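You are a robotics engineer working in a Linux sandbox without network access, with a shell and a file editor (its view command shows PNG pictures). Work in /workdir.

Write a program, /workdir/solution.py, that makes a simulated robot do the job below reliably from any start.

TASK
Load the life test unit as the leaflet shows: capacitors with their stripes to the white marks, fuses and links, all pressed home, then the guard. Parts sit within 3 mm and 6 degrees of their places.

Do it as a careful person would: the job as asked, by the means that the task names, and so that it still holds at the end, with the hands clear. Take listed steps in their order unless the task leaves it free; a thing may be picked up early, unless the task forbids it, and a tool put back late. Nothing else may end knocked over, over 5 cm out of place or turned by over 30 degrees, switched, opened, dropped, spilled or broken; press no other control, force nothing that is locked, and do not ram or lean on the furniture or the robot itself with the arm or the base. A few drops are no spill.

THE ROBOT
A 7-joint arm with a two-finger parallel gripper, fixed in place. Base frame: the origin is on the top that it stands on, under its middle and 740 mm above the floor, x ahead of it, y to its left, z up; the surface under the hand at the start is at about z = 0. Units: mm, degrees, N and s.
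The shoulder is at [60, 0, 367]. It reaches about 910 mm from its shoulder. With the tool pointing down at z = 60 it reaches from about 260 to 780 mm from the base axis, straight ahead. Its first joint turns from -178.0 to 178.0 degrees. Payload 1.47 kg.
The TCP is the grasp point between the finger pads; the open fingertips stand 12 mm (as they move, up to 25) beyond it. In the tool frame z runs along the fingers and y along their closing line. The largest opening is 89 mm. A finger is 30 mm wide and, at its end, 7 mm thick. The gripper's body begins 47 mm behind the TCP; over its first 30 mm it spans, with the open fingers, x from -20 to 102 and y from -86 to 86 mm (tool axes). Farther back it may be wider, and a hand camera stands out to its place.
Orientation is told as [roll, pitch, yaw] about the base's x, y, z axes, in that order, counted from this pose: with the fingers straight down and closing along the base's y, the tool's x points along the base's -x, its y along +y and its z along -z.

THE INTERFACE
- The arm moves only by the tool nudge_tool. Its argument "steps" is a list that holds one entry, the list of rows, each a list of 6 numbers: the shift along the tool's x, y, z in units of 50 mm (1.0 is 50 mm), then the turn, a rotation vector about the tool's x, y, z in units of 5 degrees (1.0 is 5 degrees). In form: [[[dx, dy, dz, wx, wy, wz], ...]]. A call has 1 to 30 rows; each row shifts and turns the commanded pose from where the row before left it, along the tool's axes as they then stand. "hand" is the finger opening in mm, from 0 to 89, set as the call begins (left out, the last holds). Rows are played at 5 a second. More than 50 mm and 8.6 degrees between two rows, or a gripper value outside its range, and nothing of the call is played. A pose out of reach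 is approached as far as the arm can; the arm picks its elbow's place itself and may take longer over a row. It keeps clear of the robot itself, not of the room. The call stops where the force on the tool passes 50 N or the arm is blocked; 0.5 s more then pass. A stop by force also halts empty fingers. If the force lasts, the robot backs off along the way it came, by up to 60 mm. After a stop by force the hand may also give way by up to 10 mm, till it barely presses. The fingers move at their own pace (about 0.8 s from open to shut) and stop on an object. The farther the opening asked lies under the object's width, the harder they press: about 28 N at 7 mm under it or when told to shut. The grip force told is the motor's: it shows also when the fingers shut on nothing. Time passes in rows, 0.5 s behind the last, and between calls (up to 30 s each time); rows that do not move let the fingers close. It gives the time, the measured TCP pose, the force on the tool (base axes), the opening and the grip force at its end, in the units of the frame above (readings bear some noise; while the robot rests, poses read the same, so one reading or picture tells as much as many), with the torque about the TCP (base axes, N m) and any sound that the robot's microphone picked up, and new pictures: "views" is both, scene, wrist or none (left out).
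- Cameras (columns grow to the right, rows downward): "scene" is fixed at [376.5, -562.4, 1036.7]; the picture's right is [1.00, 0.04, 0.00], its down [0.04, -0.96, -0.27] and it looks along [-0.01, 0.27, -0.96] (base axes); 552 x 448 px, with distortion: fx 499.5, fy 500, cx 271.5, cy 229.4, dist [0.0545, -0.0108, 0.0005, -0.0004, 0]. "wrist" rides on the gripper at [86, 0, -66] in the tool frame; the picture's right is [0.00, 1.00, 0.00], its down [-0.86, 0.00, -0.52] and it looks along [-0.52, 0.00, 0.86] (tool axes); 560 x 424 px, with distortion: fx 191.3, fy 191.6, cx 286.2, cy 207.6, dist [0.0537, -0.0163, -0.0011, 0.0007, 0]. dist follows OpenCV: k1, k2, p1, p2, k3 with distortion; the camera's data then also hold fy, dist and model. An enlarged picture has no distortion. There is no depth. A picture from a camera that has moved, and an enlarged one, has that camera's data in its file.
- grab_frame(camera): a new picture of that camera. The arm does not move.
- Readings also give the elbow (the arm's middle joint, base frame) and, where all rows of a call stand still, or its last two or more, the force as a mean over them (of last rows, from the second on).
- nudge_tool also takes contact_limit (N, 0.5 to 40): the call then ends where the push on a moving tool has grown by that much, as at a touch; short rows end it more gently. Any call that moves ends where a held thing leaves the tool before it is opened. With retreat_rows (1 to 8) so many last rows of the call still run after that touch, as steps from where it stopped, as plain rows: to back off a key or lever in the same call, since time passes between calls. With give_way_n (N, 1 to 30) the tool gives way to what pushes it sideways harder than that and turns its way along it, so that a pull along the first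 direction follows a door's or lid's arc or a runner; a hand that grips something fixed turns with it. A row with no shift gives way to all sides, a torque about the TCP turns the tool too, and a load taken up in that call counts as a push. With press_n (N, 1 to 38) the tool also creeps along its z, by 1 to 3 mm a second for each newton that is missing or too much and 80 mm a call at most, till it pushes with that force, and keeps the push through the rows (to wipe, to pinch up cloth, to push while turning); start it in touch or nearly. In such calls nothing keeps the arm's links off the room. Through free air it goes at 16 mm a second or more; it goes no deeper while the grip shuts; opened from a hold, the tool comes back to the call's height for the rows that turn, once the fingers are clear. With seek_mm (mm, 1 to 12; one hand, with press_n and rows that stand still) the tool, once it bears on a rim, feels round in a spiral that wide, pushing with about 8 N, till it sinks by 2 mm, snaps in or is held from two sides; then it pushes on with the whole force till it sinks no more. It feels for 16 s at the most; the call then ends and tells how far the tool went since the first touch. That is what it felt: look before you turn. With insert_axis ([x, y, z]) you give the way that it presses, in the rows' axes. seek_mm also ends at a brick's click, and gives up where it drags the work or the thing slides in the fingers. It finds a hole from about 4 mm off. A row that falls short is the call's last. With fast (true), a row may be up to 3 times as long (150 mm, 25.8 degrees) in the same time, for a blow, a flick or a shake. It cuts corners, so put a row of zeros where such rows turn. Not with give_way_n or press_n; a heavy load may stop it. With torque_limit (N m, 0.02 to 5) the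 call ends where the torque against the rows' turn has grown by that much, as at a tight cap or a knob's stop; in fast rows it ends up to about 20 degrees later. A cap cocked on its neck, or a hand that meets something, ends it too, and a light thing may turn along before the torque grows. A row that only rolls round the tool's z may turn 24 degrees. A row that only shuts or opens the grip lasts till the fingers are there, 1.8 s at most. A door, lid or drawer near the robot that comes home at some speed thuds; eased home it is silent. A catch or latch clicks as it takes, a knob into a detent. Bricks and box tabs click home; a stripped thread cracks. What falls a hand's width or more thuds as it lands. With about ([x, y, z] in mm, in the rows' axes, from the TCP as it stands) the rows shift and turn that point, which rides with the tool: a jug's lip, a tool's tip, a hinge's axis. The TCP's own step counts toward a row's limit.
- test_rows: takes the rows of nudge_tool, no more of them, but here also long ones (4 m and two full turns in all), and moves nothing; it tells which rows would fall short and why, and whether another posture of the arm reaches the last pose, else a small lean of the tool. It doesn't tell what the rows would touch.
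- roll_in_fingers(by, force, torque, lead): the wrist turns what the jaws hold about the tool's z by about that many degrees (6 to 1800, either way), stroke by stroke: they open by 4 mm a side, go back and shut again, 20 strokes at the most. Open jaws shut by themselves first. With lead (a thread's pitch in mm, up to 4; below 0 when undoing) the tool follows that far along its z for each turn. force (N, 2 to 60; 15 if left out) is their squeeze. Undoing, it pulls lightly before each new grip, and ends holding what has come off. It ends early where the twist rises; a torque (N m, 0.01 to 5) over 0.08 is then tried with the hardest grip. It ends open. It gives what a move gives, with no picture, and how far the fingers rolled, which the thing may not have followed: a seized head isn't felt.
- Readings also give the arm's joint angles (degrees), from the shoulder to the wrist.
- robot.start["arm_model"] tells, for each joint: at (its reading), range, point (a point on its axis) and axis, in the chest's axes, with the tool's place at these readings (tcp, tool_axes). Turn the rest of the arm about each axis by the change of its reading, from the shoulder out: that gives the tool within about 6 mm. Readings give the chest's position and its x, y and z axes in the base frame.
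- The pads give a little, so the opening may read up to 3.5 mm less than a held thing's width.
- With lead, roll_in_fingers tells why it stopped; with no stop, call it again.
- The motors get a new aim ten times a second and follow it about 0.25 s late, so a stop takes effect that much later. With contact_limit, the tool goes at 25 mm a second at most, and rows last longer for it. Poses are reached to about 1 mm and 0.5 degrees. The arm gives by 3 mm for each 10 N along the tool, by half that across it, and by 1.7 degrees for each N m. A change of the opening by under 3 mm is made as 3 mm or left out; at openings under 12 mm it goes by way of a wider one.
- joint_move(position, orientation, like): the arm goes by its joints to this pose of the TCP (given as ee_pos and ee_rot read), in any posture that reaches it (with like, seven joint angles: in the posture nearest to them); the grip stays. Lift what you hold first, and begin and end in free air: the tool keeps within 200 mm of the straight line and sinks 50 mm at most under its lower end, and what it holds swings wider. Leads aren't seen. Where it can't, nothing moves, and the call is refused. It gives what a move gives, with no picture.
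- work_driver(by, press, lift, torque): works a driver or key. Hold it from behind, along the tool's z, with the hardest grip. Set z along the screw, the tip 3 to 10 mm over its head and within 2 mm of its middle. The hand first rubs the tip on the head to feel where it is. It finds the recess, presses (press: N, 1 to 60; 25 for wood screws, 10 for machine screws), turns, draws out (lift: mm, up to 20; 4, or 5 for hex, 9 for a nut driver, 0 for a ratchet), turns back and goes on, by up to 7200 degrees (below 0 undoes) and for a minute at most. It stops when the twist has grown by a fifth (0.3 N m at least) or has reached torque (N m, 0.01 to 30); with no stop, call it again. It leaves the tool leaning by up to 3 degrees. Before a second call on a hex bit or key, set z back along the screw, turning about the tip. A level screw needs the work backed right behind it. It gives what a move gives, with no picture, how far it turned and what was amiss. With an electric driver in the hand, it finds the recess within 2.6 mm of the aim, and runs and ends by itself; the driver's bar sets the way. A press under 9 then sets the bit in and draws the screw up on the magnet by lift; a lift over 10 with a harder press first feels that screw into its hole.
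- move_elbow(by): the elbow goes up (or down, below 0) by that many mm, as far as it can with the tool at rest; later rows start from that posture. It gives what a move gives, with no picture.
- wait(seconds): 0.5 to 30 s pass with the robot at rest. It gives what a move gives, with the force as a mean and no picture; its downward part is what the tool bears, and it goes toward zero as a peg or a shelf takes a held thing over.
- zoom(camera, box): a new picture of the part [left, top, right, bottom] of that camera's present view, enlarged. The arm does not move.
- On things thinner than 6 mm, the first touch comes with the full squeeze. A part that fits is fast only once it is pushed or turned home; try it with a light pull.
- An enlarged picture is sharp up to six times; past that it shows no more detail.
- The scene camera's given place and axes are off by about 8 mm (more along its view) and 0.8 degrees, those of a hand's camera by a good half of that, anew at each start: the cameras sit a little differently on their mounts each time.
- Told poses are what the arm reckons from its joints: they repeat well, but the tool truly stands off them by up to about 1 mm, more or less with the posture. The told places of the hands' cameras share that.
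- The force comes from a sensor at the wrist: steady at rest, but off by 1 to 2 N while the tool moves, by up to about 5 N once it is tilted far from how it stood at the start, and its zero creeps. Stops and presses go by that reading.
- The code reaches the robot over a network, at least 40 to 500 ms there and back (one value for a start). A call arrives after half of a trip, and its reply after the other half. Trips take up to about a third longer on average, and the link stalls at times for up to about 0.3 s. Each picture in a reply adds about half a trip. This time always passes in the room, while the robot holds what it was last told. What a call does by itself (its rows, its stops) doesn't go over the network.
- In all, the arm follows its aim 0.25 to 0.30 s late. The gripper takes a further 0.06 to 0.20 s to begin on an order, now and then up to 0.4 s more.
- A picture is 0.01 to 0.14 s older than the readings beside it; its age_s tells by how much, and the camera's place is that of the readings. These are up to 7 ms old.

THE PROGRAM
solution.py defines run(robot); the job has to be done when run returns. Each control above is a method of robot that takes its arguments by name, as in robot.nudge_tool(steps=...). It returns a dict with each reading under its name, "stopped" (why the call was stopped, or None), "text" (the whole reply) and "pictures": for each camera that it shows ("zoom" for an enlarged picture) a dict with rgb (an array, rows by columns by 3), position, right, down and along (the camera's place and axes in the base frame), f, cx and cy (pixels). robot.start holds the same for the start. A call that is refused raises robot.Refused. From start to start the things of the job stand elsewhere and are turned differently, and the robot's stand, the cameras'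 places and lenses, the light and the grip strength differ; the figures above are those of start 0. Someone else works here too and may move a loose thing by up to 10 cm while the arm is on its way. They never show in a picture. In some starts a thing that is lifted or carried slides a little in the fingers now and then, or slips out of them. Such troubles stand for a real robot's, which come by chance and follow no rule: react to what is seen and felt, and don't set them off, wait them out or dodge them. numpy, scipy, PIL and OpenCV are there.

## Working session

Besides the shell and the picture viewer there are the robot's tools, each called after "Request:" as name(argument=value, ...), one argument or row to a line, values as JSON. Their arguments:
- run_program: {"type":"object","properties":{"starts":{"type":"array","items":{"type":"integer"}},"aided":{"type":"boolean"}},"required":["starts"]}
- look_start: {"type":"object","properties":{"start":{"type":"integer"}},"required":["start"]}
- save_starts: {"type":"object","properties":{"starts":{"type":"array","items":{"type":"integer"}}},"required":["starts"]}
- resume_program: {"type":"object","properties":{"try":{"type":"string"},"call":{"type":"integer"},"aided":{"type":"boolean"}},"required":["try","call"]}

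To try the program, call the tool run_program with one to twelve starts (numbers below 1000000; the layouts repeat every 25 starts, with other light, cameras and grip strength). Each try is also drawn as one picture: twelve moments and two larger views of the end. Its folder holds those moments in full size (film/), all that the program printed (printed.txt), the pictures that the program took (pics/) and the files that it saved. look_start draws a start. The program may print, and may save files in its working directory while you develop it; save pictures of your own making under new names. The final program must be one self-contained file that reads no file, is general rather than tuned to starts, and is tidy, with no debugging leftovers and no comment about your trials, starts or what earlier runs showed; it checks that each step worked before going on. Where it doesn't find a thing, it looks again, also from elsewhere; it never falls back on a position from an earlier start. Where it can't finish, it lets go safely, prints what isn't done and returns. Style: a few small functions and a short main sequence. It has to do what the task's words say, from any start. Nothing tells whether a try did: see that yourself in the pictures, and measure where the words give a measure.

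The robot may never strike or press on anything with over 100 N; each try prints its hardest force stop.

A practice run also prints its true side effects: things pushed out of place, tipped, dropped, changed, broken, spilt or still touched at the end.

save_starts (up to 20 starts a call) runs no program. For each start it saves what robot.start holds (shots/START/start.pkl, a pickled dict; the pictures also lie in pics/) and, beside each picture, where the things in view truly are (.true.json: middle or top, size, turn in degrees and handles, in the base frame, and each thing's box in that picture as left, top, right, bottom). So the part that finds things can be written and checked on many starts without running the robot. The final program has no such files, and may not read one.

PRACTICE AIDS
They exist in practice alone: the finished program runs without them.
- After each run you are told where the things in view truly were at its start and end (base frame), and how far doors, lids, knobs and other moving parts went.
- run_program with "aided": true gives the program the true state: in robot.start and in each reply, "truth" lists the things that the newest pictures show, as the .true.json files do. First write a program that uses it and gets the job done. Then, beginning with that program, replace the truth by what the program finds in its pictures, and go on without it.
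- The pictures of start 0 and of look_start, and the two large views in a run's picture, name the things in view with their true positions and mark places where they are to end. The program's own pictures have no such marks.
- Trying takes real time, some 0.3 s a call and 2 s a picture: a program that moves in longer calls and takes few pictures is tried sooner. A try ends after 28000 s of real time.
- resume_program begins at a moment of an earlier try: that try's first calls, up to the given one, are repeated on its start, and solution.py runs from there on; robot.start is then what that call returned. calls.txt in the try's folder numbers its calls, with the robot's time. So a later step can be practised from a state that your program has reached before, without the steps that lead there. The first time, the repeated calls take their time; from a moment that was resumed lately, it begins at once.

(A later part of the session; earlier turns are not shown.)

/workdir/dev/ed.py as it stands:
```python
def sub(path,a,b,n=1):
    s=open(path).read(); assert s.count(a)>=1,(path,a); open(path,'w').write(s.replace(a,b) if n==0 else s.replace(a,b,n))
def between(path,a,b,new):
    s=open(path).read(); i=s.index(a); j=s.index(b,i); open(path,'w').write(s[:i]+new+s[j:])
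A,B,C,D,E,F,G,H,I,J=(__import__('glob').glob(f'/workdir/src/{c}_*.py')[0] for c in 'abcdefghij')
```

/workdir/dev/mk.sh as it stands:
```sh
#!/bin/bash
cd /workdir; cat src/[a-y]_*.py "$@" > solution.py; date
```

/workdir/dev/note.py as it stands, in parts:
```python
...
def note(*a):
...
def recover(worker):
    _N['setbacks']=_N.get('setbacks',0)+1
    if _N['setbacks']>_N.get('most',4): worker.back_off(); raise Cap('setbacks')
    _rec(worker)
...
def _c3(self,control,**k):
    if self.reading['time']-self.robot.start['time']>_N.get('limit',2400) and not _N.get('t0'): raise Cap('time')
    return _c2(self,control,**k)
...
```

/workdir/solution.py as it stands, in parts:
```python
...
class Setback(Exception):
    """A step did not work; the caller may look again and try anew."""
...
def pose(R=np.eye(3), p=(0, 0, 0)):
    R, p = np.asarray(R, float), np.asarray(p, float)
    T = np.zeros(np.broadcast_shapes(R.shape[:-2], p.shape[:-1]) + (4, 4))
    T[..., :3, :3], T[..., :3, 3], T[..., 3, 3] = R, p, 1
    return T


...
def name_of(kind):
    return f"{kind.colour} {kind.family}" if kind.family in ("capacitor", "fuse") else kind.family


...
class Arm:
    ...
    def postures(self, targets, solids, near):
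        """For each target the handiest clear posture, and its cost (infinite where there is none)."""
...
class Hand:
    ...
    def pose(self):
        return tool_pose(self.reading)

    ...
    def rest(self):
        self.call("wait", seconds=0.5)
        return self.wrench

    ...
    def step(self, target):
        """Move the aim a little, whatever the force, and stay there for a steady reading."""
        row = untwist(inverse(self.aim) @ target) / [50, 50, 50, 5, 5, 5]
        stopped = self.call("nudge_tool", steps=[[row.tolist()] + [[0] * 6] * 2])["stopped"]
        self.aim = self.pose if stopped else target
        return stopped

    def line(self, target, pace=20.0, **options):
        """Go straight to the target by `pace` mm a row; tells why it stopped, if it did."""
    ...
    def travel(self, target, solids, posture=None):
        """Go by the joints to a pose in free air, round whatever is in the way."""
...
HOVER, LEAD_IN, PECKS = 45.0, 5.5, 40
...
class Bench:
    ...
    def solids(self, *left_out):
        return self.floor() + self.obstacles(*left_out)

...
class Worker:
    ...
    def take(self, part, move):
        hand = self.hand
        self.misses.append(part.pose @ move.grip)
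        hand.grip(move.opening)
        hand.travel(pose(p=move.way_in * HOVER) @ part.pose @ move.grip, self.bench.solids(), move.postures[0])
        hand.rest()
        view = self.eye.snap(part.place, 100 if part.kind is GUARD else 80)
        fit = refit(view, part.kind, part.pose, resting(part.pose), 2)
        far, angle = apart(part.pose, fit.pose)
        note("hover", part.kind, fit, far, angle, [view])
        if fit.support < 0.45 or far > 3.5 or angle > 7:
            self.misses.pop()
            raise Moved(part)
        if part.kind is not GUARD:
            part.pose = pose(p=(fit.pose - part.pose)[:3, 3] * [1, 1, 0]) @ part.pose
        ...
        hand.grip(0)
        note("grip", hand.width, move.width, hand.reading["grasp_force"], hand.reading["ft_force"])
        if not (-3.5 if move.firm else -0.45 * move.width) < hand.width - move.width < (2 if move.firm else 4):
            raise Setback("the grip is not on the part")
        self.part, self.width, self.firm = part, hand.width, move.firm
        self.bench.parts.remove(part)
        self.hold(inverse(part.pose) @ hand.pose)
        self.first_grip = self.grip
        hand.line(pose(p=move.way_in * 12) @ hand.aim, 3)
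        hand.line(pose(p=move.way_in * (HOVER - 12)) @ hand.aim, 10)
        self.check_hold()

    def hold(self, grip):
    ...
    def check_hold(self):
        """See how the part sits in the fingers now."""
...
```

Request:
run_program(
  starts=[0,25,50,100,125],
  aided=true,
)

```text
start 0: the program crashed; ended at 128 s after 83 calls; force stops 0; side effects: life yellow fuse is still touched; picture: runs/029_start0/film.png
truly, at the start (base frame, mm): life test unit middle [393.0, -300.0, 30.0], turned -45.0 degrees; clear guard middle [646.0, -391.0, 48.0], turned -45.0 degrees; blue test capacitor middle [181.0, -202.0, 27.0], turned -11.0 degrees; brown test capacitor middle [326.0, -159.0, 25.0], turned -70.0 degrees; blue test capacitor middle [426.0, -32.0, 21.0], turned 34.0 degrees; brown test capacitor middle [243.0, -205.0, 25.0], turned -45.0 degrees; blue test capacitor middle [198.0, -60.0, 27.0], turned -148.0 degrees; brown test capacitor middle [305.0, -10.0, 25.0], turned 174.0 degrees; yellow plug-in fuse middle [526.0, -432.0, 30.0], turned 107.0 degrees; red plug-in fuse middle [336.0, -438.0, 10.0], turned -47.0 degrees; orange plug-in fuse middle [514.0, -571.0, 17.0], turned -137.0 degrees; white link plug middle [452.0, -152.0, 18.0], turned -175.0 degrees; white link plug middle [537.0, -588.0, 18.0], turned 21.0 degrees; leaflet middle [604.0, -23.0, 133.0], turned -45.0 degrees; life test kit board middle [414.0, -279.0, 13.0], turned -45.0 degrees; red banana plug middle [217.0, 69.0, 6.0], turned -45.0 degrees
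truly, at the end (base frame, mm): life test unit middle [391.0, -300.0, 30.0], turned -45.0 degrees; clear guard middle [644.0, -391.0, 48.0], turned -45.0 degrees; blue test capacitor middle [181.0, -202.0, 27.0], turned -11.0 degrees; brown test capacitor middle [326.0, -159.0, 25.0], turned -70.0 degrees; blue test capacitor middle [426.0, -32.0, 21.0], turned 34.0 degrees; brown test capacitor middle [243.0, -205.0, 25.0], turned -46.0 degrees; yellow plug-in fuse middle [523.0, -430.0, 31.0], turned 107.0 degrees; red plug-in fuse middle [335.0, -438.0, 10.0], turned -45.0 degrees; orange plug-in fuse middle [513.0, -571.0, 17.0], turned -137.0 degrees; white link plug middle [451.0, -152.0, 18.0], turned -175.0 degrees; white link plug middle [535.0, -588.0, 18.0], turned 21.0 degrees; life test kit board middle [413.0, -279.0, 13.0], turned -45.0 degrees; black banana plug middle [762.0, -476.0, 6.0], turned -45.0 degrees; black banana plug middle [790.0, -504.0, 6.0], turned -45.0 degrees; green banana plug middle [822.0, -536.0, 6.0], turned -45.0 degrees; green banana plug middle [850.0, -564.0, 6.0], turned -45.0 degrees
Traceback (most recent call last):
  File "solution.py", line 2003, in run
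    try: _run(robot)
         ~~~~^^^^^^^
  File "solution.py", line 2069, in _run
    for s in (1,-1,0): st=st or hand.step(shift(z=lift)@wig(s)@base)
                                ~~~~~~~~~^^^^^^^^^^^^^^^^^^^^^^^^^^^
  File "solution.py", line 415, in step
    stopped = self.call("nudge_tool", steps=[[row.tolist()] + [[0] * 6] * 2])["stopped"]
              ~~~~~~~~~^^^^^^^^^^^^^^^^^^^^^^^^^^^^^^^^^^^^^^^^^^^^^^^^^^^^^^
  File "solution.py", line 1999, in _c3
    return _c2(self,control,**k)
  File "solution.py", line 1967, in _c
    r=_call(self,control,**k)
  File "solution.py", line 380, in call
    raise Setback(f"{control} was refused: {refusal}") from None
<run_path>.Setback: nudge_tool was refused: row 1 steps farther than a row can; nothing moved

start 25: the program ran to its end; ended at 236 s after 157 calls; force stops 0; side effects: life yellow fuse is still touched; picture: runs/029_start25/film.png
truly, at the start (base frame, mm): life test unit middle [393.0, -300.0, 30.0], turned -45.0 degrees; clear guard middle [646.0, -391.0, 48.0], turned -45.0 degrees; blue test capacitor middle [181.0, -202.0, 27.0], turned -11.0 degrees; brown test capacitor middle [326.0, -159.0, 25.0], turned -70.0 degrees; blue test capacitor middle [426.0, -32.0, 21.0], turned 34.0 degrees; brown test capacitor middle [243.0, -205.0, 25.0], turned -45.0 degrees; blue test capacitor middle [198.0, -60.0, 27.0], turned -148.0 degrees; brown test capacitor middle [305.0, -10.0, 25.0], turned 174.0 degrees; yellow plug-in fuse middle [526.0, -432.0, 30.0], turned 107.0 degrees; red plug-in fuse middle [336.0, -438.0, 10.0], turned -47.0 degrees; orange plug-in fuse middle [514.0, -571.0, 17.0], turned -137.0 degrees; white link plug middle [452.0, -152.0, 18.0], turned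 -175.0 degrees; white link plug middle [537.0, -588.0, 18.0], turned 21.0 degrees; life test kit board middle [414.0, -279.0, 13.0], turned -45.0 degrees
truly, at the end (base frame, mm): life test unit middle [393.0, -300.0, 30.0], turned -45.0 degrees; clear guard middle [645.0, -390.0, 48.0], turned -45.0 degrees; blue test capacitor middle [182.0, -202.0, 27.0], turned -11.0 degrees; blue test capacitor middle [426.0, -32.0, 21.0], turned 34.0 degrees; blue test capacitor middle [198.0, -59.0, 27.0], turned -148.0 degrees; yellow plug-in fuse middle [521.0, -419.0, 77.0], turned 108.0 degrees; red plug-in fuse middle [334.0, -440.0, 9.0], turned -45.0 degrees; orange plug-in fuse middle [515.0, -570.0, 17.0], turned -137.0 degrees; white link plug middle [538.0, -587.0, 18.0], turned 21.0 degrees; life test kit board middle [414.0, -279.0, 13.0], turned -45.0 degrees; black banana plug middle [762.0, -476.0, 6.0], turned -45.0 degrees; black banana plug middle [790.0, -504.0, 6.0], turned -45.0 degrees; green banana plug middle [822.0, -536.0, 6.0], turned -45.0 degrees; green banana plug middle [850.0, -564.0, 6.0], turned -45.0 degrees; black test lead middle [885.0, -381.0, 3.0]; leaflet middle [604.0, -23.0, 133.0], turned -45.0 degrees

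start 50: the program ran to its end; ended at 192 s after 154 calls; force stops 0; side effects: life yellow fuse is still touched; picture: runs/029_start50/film.png
truly, at the start (base frame, mm): life test unit middle [393.0, -300.0, 30.0], turned -45.0 degrees; clear guard middle [646.0, -391.0, 48.0], turned -45.0 degrees; blue test capacitor middle [181.0, -202.0, 27.0], turned -11.0 degrees; brown test capacitor middle [326.0, -159.0, 25.0], turned -70.0 degrees; blue test capacitor middle [426.0, -32.0, 21.0], turned 34.0 degrees; brown test capacitor middle [243.0, -205.0, 25.0], turned -45.0 degrees; blue test capacitor middle [198.0, -60.0, 27.0], turned -148.0 degrees; brown test capacitor middle [305.0, -10.0, 25.0], turned 174.0 degrees; yellow plug-in fuse middle [526.0, -432.0, 30.0], turned 107.0 degrees; red plug-in fuse middle [336.0, -438.0, 10.0], turned -47.0 degrees; orange plug-in fuse middle [514.0, -571.0, 17.0], turned -137.0 degrees; white link plug middle [452.0, -152.0, 18.0], turned -175.0 degrees; white link plug middle [537.0, -588.0, 18.0], turned 21.0 degrees; leaflet middle [604.0, -23.0, 133.0], turned -45.0 degrees; life test kit board middle [414.0, -279.0, 13.0], turned -45.0 degrees; red banana plug middle [217.0, 69.0, 6.0], turned -45.0 degrees
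truly, at the end (base frame, mm): life test unit middle [392.0, -300.0, 30.0], turned -45.0 degrees; clear guard middle [645.0, -391.0, 48.0], turned -45.0 degrees; blue test capacitor middle [183.0, -202.0, 27.0], turned -11.0 degrees; brown test capacitor middle [326.0, -158.0, 25.0], turned -70.0 degrees; brown test capacitor middle [244.0, -206.0, 25.0], turned -46.0 degrees; blue test capacitor middle [199.0, -58.0, 27.0], turned -148.0 degrees; yellow plug-in fuse middle [523.0, -423.0, 75.0], turned 107.0 degrees; red plug-in fuse middle [334.0, -439.0, 10.0], turned -45.0 degrees; orange plug-in fuse middle [514.0, -570.0, 17.0], turned -137.0 degrees; white link plug middle [537.0, -587.0, 18.0], turned 21.0 degrees; life test kit board middle [414.0, -279.0, 13.0], turned -45.0 degrees; black banana plug middle [762.0, -476.0, 6.0], turned -45.0 degrees; black banana plug middle [790.0, -504.0, 6.0], turned -45.0 degrees; green banana plug middle [822.0, -536.0, 6.0], turned -45.0 degrees; green banana plug middle [850.0, -564.0, 6.0], turned -45.0 degrees; black test lead middle [885.0, -381.0, 3.0]

start 100: the program ran to its end; ended at 207 s after 133 calls; force stops 0; side effects: life yellow fuse is still touched; picture: runs/029_start100/film.png
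truly, at the start (base frame, mm): life test unit middle [392.0, -301.0, 30.0], turned -45.0 degrees; clear guard middle [646.0, -391.0, 48.0], turned -45.0 degrees; blue test capacitor middle [181.0, -202.0, 27.0], turned -11.0 degrees; brown test capacitor middle [326.0, -159.0, 25.0], turned -70.0 degrees; blue test capacitor middle [426.0, -32.0, 21.0], turned 34.0 degrees; brown test capacitor middle [243.0, -205.0, 25.0], turned -46.0 degrees; blue test capacitor middle [197.0, -60.0, 27.0], turned -148.0 degrees; brown test capacitor middle [305.0, -10.0, 25.0], turned 174.0 degrees; yellow plug-in fuse middle [525.0, -432.0, 30.0], turned 107.0 degrees; red plug-in fuse middle [336.0, -438.0, 10.0], turned -47.0 degrees; orange plug-in fuse middle [514.0, -571.0, 17.0], turned -137.0 degrees; white link plug middle [452.0, -152.0, 18.0], turned -175.0 degrees; white link plug middle [537.0, -588.0, 18.0], turned 21.0 degrees; life test kit board middle [414.0, -279.0, 13.0], turned -45.0 degrees
truly, at the end (base frame, mm): life test unit middle [393.0, -298.0, 30.0], turned -45.0 degrees; clear guard middle [646.0, -389.0, 48.0], turned -45.0 degrees; blue test capacitor middle [183.0, -202.0, 27.0], turned -11.0 degrees; blue test capacitor middle [426.0, -32.0, 21.0], turned 34.0 degrees; brown test capacitor middle [245.0, -205.0, 25.0], turned -45.0 degrees; blue test capacitor middle [198.0, -58.0, 27.0], turned -148.0 degrees; yellow plug-in fuse middle [521.0, -423.0, 77.0], turned 107.0 degrees; red plug-in fuse middle [333.0, -440.0, 9.0], turned -45.0 degrees; orange plug-in fuse middle [518.0, -568.0, 17.0], turned -137.0 degrees; white link plug middle [541.0, -584.0, 18.0], turned 21.0 degrees; life test kit board middle [414.0, -277.0, 13.0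], turned -45.0 degrees; black banana plug middle [762.0, -476.0, 6.0], turned -45.0 degrees; black banana plug middle [790.0, -504.0, 6.0], turned -45.0 degrees; green banana plug middle [822.0, -536.0, 6.0], turned -45.0 degrees; green banana plug middle [850.0, -564.0, 6.0], turned -45.0 degrees; black test lead middle [885.0, -382.0, 3.0]

start 125: the program crashed; ended at 119 s after 80 calls; force stops 0; side effects: life yellow fuse is still touched; picture: runs/029_start125/film.png
truly, at the start (base frame, mm): life test unit middle [393.0, -300.0, 30.0], turned -45.0 degrees; clear guard middle [646.0, -391.0, 48.0], turned -45.0 degrees; blue test capacitor middle [181.0, -202.0, 27.0], turned -11.0 degrees; brown test capacitor middle [326.0, -159.0, 25.0], turned -70.0 degrees; blue test capacitor middle [426.0, -32.0, 21.0], turned 34.0 degrees; brown test capacitor middle [243.0, -205.0, 25.0], turned -45.0 degrees; blue test capacitor middle [198.0, -60.0, 27.0], turned -148.0 degrees; brown test capacitor middle [305.0, -10.0, 25.0], turned 174.0 degrees; yellow plug-in fuse middle [526.0, -432.0, 30.0], turned 107.0 degrees; red plug-in fuse middle [336.0, -438.0, 10.0], turned -47.0 degrees; orange plug-in fuse middle [514.0, -571.0, 17.0], turned -137.0 degrees; white link plug middle [452.0, -152.0, 18.0], turned -175.0 degrees; white link plug middle [537.0, -588.0, 18.0], turned 21.0 degrees; leaflet middle [604.0, -23.0, 133.0], turned -45.0 degrees; life test kit board middle [414.0, -279.0, 13.0], turned -45.0 degrees
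truly, at the end (base frame, mm): life test unit middle [391.0, -300.0, 30.0], turned -45.0 degrees; clear guard middle [644.0, -391.0, 48.0], turned -45.0 degrees; blue test capacitor middle [181.0, -202.0, 27.0], turned -11.0 degrees; brown test capacitor middle [325.0, -159.0, 25.0], turned -70.0 degrees; brown test capacitor middle [243.0, -205.0, 25.0], turned -45.0 degrees; blue test capacitor middle [197.0, -58.0, 27.0], turned -148.0 degrees; brown test capacitor middle [304.0, -10.0, 25.0], turned 174.0 degrees; yellow plug-in fuse middle [523.0, -431.0, 31.0], turned 108.0 degrees; red plug-in fuse middle [334.0, -439.0, 9.0], turned -45.0 degrees; orange plug-in fuse middle [514.0, -570.0, 17.0], turned -137.0 degrees; white link plug middle [537.0, -587.0, 18.0], turned 21.0 degrees; life test kit board middle [413.0, -279.0, 13.0], turned -45.0 degrees; black banana plug middle [762.0, -476.0, 6.0], turned -45.0 degrees; black banana plug middle [790.0, -504.0, 6.0], turned -45.0 degrees; green banana plug middle [822.0, -536.0, 6.0], turned -45.0 degrees; green banana plug middle [850.0, -564.0, 6.0], turned -45.0 degrees
Traceback (most recent call last):
  File "solution.py", line 2003, in run
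    try: _run(robot)
         ~~~~^^^^^^^
  File "solution.py", line 2069, in _run
    for s in (1,-1,0): st=st or hand.step(shift(z=lift)@wig(s)@base)
                                ~~~~~~~~~^^^^^^^^^^^^^^^^^^^^^^^^^^^
  File "solution.py", line 415, in step
    stopped = self.call("nudge_tool", steps=[[row.tolist()] + [[0] * 6] * 2])["stopped"]
              ~~~~~~~~~^^^^^^^^^^^^^^^^^^^^^^^^^^^^^^^^^^^^^^^^^^^^^^^^^^^^^^
  File "solution.py", line 1999, in _c3
    return _c2(self,control,**k)
  File "solution.py", line 1967, in _c
    r=_call(self,control,**k)
  File "solution.py", line 380, in call
    raise Setback(f"{control} was refused: {refusal}") from None
<run_path>.Setback: nudge_tool was refused: row 1 steps farther than a row can; nothing moved
```

```bash
cd /workdir; for s in 25 50 100; do echo == $s; grep "MOVE\|grip\| v[0-9]\|end\|STOP" runs/029_start$s/log.txt | cut -d' ' -f5- | sed 's/\.0,/,/g; s/\.0\]/]/g; s/  */ /g' | cut -c1-150; done
```

```text
== 25
MOVE 1 8.80 22.56
grip [1.6 0.5 3.2] [0. 0. 0.] [-1.5 1.9 0.3] [ 0.36 -0.03 -0.38] 9.20 [([524, -431, 30], 107, 3), ([413, -279, 13], -45, 0)]
v1 0 [1.6 0.5 4.8] [ 2.1 -1. 3.1] [-2.5 -4.2 0. ] [ 0.25 -0.26 -0.12] 8.70 [([524, -428, 32], 108, 3), ([414, -279, 13], -45, 0)]
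v1 1 [1.6 0.5 6.4] [ 2. -2.4 4. ] [-1.2 -4.2 -7.5] [ 0.35 -0.51 0.01] 9.20 [([521, -425, 33], 107, 5), ([414, -279, 13], -45, 0)]
v1 2 [1.6 0.5 5.4] [ 2.2 -4. 3.6] [-1.3 -6.5 -6.8] [ 0.2 -0.43 0.03] 8.70 [([520, -425, 34], 107, 4), ([414, -279, 13], -45, 0)]
v1 3 [1.6 0.5 4.7] [ 2.4 -4.7 3.1] [-2. -6.8 -6.4] [ 0.15 -0.37 -0.02] 8.70 [([519, -424, 34], 107, 3), ([414, -279, 13], -45, 0)]
v1 4 [1.6 0.5 4.1] [ 2.2 -4.6 3.1] [-2.2 -6.9 -5.2] [ 0.28 -0.27 -0.03] 9.20 [([519, -424, 35], 107, 5), ([414, -279, 13], -45, 0)]
v1 5 [1.6 0.5 4.1] [ 2.3 -4.5 3.7] [-2.5 -6.7 -4.8] [ 0.26 -0.23 -0.01] 9.20 [([519, -424, 35], 107, 5), ([414, -279, 13], -45, 0)]
v1 6 [1.6 0.5 4.1] [ 2.5 -4.5 4.1] [-0.9 -6.6 -4.1] [ 0.24 -0.17 -0.04] 9.20 [([519, -424, 36], 107, 5), ([414, -279, 13], -45, 0)]
v1 7 [1.6 0.5 4.5] [ 2.6 -4.3 4.5] [-1.1 -6.7 -4.1] [ 0.21 -0.14 -0.04] 9.20 [([519, -424, 36], 107, 5), ([414, -279, 13], -45, 0)]
v1 8 [1.6 0.5 4.9] [ 2.6 -4.3 5. ] [-1.3 -6.1 -3.8] [ 0.1 -0.06 -0.06] 9.20 [([519, -424, 37], 107, 5), ([414, -279, 13], -45, 0)]
v1 9 [1.6 0.5 5.3] [ 2.6 -4. 5.7] [-1. -6.1 -4. ] [ 0.08 0.02 -0.06] 9.20 [([520, -424, 37], 107, 5), ([414, -279, 13], -45, 0)]
v1 10 [1.6 0.5 5.7] [ 2.5 -1.8 7.7] [-1.9 -4.8 -4.7] [-0.68 0.25 0.63] 9.90 [([521, -422, 39], 114, 8), ([414, -279, 13], -45, 0)]
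v1 11 [1.6 0.5 5.9] [2.6 4.7 8.4] [0.6 4.5 1.4] [ 0.05 -0.08 -0.05] 8.70 [([526, -417, 40], 108, 8), ([414, -279, 13], -45, 0)]
v1 12 [1.6 0.5 7.5] [ 1.8 1.7 10.1] [0.6 2.5 3.8] [ 0.09 0.04 -0.05] 8.70 [([523, -419, 41], 108, 8), ([414, -279, 13], -45, 0)]
v1 13 [1.6 0.5 9.1] [ 1.3 0.7 10. ] [-0.4 0.2 -0.2] [-0.06 0. -0.01] 8.70 [([522, -420, 41], 108, 8), ([414, -279, 13], -45, 0)]
v1 14 [ 1.6 0.5 10.7] [ 1.3 0.9 11. ] [ 0.1 -0.1 0.3] [0.04 0.02 0. ] 8.70 [([522, -420, 42], 108, 8), ([414, -279, 13], -45, 0)]
v1 15 [ 1.6 0.5 12.3] [ 0.6 0.7 13.1] [-0.2 -0.2 0.3] [ 0.03 -0.02 0.01] 8.70 [([522, -419, 44], 108, 8), ([414, -279, 13], -45, 0)]
v1 16 [ 1.6 0.5 13.9] [ 0.8 0.8 14.5] [0. 0. 0.] [ 0.01 0.02 -0.01] 8.70 [([522, -419, 46], 108, 8), ([414, -279, 13], -45, 0)]
v1 17 [ 1.6 0.5 15.5] [ 0.9 0.9 15.6] [-0.1 0.2 0.4] [-0.01 0.04 -0.01] 8.70 [([522, -419, 47], 108, 8), ([414, -279, 13], -45, 0)]
end [ 1.6 0.5 45.5] [ 0.6 0.7 45.7] [ 0.1 -0.4 0.4] [0.06 0. 0. ] 8.70 [([521, -419, 77], 108, 8), ([414, -279, 13], -45, 0)]
== 50
MOVE 0 8.80 22.30
grip [1.1 0.7 3.6] [0. 0. 0.] [-0.8 -1. -0.7] [ 0.5 -0.22 -0.34] 8.90 [([525, -431, 30], 107, 4), ([414, -279, 13], -45, 0)]
v0 0 [1.1 0.7 5.2] [ 0.1 -3.4 2. ] [-1.2 -4.6 -3.3] [ 0.32 -0.4 0.02] 9.20 [([521, -430, 32], 107, 4), ([413, -279, 13], -45, 0)]
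v0 1 [1.1 0.7 5.9] [ 0.8 -3.5 3.5] [-1.1 -5.3 -2.5] [ 0.42 -0.5 0.02] 9.20 [([521, -427, 33], 107, 4), ([413, -279, 13], -45, 0)]
v0 2 [1.1 0.7 6.9] [ 0.9 -4.9 4.7] [-2.8 -6.4 -0.9] [ 0.24 -0.32 -0.01] 9.20 [([520, -427, 34], 107, 6), ([413, -279, 13], -45, 0)]
v0 3 [1.1 0.7 8.5] [ 0.9 -4.8 6.4] [-2.5 -6.9 -7.8] [ 0.23 -0.25 -0.03] 9.20 [([520, -426, 34], 107, 6), ([413, -279, 13], -45, 0)]
v0 4 [1.1 0.7 7.5] [ 1.2 -5.2 6.6] [-3.1 -6.8 -6.3] [ 0.35 -0.15 -0.05] 9.20 [([519, -426, 35], 107, 6), ([413, -279, 13], -45, 0)]
v0 5 [1.1 0.7 7. ] [ 1.8 -4.9 7.1] [-2.1 -7.1 -5.3] [ 0.27 -0.18 -0.02] 9.20 [([520, -426, 35], 107, 6), ([413, -279, 13], -45, 0)]
v0 6 [1.1 0.7 6.9] [ 2. -4.8 7.4] [-3.2 -7.1 -3.8] [ 0.29 -0.15 -0.01] 9.20 [([520, -426, 36], 107, 5), ([413, -279, 13], -45, 0)]
v0 7 [1.1 0.7 7.3] [ 2.2 -4.7 7.6] [-2.8 -6.9 -3.8] [ 0.26 -0.11 -0.02] 9.20 [([520, -426, 36], 107, 5), ([413, -279, 13], -45, 0)]
v0 8 [1.1 0.7 7.8] [ 2.5 -4.9 7.8] [-3.1 -7.1 -3.8] [ 0.24 -0.09 -0.02] 9.20 [([520, -426, 36], 107, 5), ([413, -279, 13], -45, 0)]
v0 9 [1.1 0.7 8.3] [ 2.4 -4.7 8.3] [-0.9 -6.6 -6.2] [ 0.13 -0.11 -0.04] 9.20 [([520, -426, 36], 107, 6), ([413, -279, 13], -45, 0)]
v0 10 [1.1 0.7 7.8] [ 2.5 -4.5 8.7] [-1.5 -6.4 -4.6] [ 0.09 -0.04 -0.05] 9.20 [([520, -426, 37], 107, 5), ([413, -279, 13], -45, 0)]
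v0 11 [1.1 0.7 8. ] [ 2.6 -4.5 9.3] [-2.3 -6.4 -3.3] [ 0.05 0.04 -0.06] 9.20 [([521, -426, 37], 107, 5), ([413, -279, 13], -45, 0)]
v0 12 [1.1 0.7 9.6] [ 2.5 -2.9 10.3] [-3.4 -5. -4.6] [-0.43 0.07 0.17] 9.20 [([521, -426, 38], 108, 7), ([414, -279, 13], -45, 0)]
v0 13 [ 1.1 0.7 11.2] [ 2.1 0.6 13.3] [ 0.9 -0.5 2.7] [0.01 0. 0. ] 9.20 [([524, -424, 42], 107, 9), ([414, -279, 13], -45, 0)]
v0 14 [ 1.1 0.7 12.8] [ 1.2 0.5 13. ] [-0.1 -0.1 0.2] [0.01 0.01 0.01] 8.90 [([523, -423, 42], 107, 9), ([414, -279, 13], -45, 0)]
v0 15 [ 1.1 0.7 14.4] [ 1.2 0.8 14.2] [ 0. -0.3 0.1] [ 0.04 -0.01 0.02] 8.90 [([523, -423, 42], 107, 9), ([414, -279, 13], -45, 0)]
v0 16 [ 1.1 0.7 16. ] [ 1. 0.6 16.2] [0. 0. 0.] [ 0. 0.01 -0.01] 8.90 [([523, -423, 45], 107, 9), ([414, -279, 13], -45, 0)]
end [ 1.1 0.7 46. ] [ 1.2 0.4 46.3] [ 0. -0.1 -0.2] [ 0.01 -0.02 -0.01] 8.90 [([523, -423, 75], 107, 9), ([414, -279, 13], -45, 0)]
== 100
MOVE 2 8.80 14.78
grip [1. 1. 4.2] [0. 0. 0.] [ 1.9 -1.8 -0.5] [ 0.22 0.14 -0.12] 8.80 [([523, -432, 30], 107, 3), ([412, -279, 13], -45, 0)]
v2 0 [1. 1. 5.8] [ 0.6 -1.3 2.3] [-2.6 -4.7 -2.7] [ 0.38 -0.42 -0.06] 9.20 [([521, -429, 32], 107, 7), ([412, -279, 13], -45, 0)]
v2 1 [1. 1. 6.7] [ 0.8 -1.8 4.2] [-1.1 -4.6 -9.1] [ 0.27 -0.43 -0.02] 9.50 [([521, -426, 34], 107, 8), ([413, -278, 13], -45, 0)]
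v2 2 [1. 1. 5.7] [ 1.2 -0.9 3.9] [-1.7 -5.4 -7.8] [ 0.39 -0.4 0.01] 9.90 [([522, -425, 34], 107, 10), ([414, -277, 13], -45, 0)]
v2 3 [1. 1. 4.7] [1.4 0.4 3.8] [-1.7 -4.9 -5.6] [ 0.33 -0.31 0.04] 9.50 [([522, -424, 36], 107, 11), ([414, -277, 13], -45, 0)]
v2 4 [1. 1. 4.5] [2.2 0.8 5.7] [-3. -3.5 -1.8] [ 0.18 -0.08 -0.01] 9.20 [([523, -424, 37], 108, 10), ([414, -277, 13], -45, 0)]
v2 5 [1. 1. 5.8] [ 4.3 3.6 10.3] [0.6 0.7 3.9] [ 0.02 -0.01 -0.01] 9.20 [([526, -424, 42], 108, 13), ([414, -277, 13], -45, 0)]
v2 6 [1. 1. 7.4] [ 2.1 2.2 10.6] [0.7 0.6 4.2] [ 0.01 -0.03 -0.01] 8.80 [([524, -423, 42], 108, 13), ([414, -277, 13], -45, 0)]
v2 7 [1. 1. 9.] [0.9 0.8 9.6] [1.6 1.6 1.9] [-0.01 -0.07 -0.03] 8.80 [([522, -423, 41], 107, 12), ([414, -277, 13], -45, 0)]
v2 8 [ 1. 1. 10.6] [0.8 0.1 9.8] [-0.2 0.8 0.1] [-0.02 -0.02 -0.02] 8.80 [([521, -424, 42], 108, 12), ([414, -277, 13], -45, 0)]
v2 9 [ 1. 1. 12.2] [ 0.3 -0.3 11.6] [-0.1 0.2 -0.5] [-0.05 0.01 -0.01] 8.80 [([521, -424, 43], 107, 12), ([414, -277, 13], -45, 0)]
v2 10 [ 1. 1. 13.8] [ 0.4 -0.4 13. ] [ 0.3 0.3 -0.6] [-0.02 0.04 -0.02] 8.80 [([521, -424, 45], 107, 13), ([414, -277, 13], -45, 0)]
v2 11 [ 1. 1. 15.4] [ 0.4 0.1 15.3] [ 0. 0.1 -0.4] [-0.02 0.01 -0.01] 8.80 [([521, -423, 47], 107, 12), ([414, -277, 13], -45, 0)]
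end [ 1. 1. 45.4] [-0. -0.3 45. ] [-0.1 0.2 -0.5] [-0.03 0. -0.01] 8.80 [([521, -423, 77], 107, 12), ([414, -277, 13], -45, 0)]
```

```bash
cd /workdir; rm -rf dev/lock13_*; python3 - <<'E'
exec(open('dev/ed.py').read())
sub(I,'''        hand.travel(pose(p=move.way_in * HOVER) @ part.pose @ move.grip, self.bench.solids(), move.postures[0])
        hand.rest()
''','''        hand.travel(pose(p=move.way_in * HOVER) @ part.pose @ move.grip, self.bench.solids(), move.postures[0])
        zero = hand.rest()
''')
sub(I,'''        hand.line(pose(p=move.way_in * 12) @ hand.aim, 3)
        hand.line(pose(p=move.way_in * (HOVER - 12)) @ hand.aim, 10)
        self.check_hold()
''','''        self.draw_up(move.way_in, zero)
        hand.line(pose(p=move.way_in * (HOVER - 13)) @ hand.aim, 10)
        self.check_hold()

    def draw_up(self, way, zero):
        """Lift the part off its place; if it is caught, ease it loose with a steady light pull."""
        hand = self.hand
        clear = pose(p=13 * way) @ hand.aim
        if not hand.line(clear, 1.5, contact_limit=4):
            return
        for _ in range(100):
            pull = (zero - hand.wrench)[:3] @ way
            note("  pull", (clear - hand.pose)[:3, 3] @ way, pull, hand.width)
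            if pull < 3 and (clear - hand.pose)[:3, 3] @ way < 1:
                return
            hand.step(pose(p=way * np.clip((5.5 - pull) / 2.5, -1, 2)) @ hand.aim)
        raise Setback(f"the {name_of(self.part.kind)} is caught")
''')
E
sed -i "s/_N.get('most',4)/_N.get('most',8)/; s/_N.get('limit',2400)/_N.get('limit',3600)/" dev/note.py; dev/mk.sh dev/note.py; python3 -m pyflakes solution.py 2>/dev/null | head; python3 -c "import ast;ast.parse(open('solution.py').read())"; cp -r src dev/src_030
```

```text
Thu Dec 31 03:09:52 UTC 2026
```

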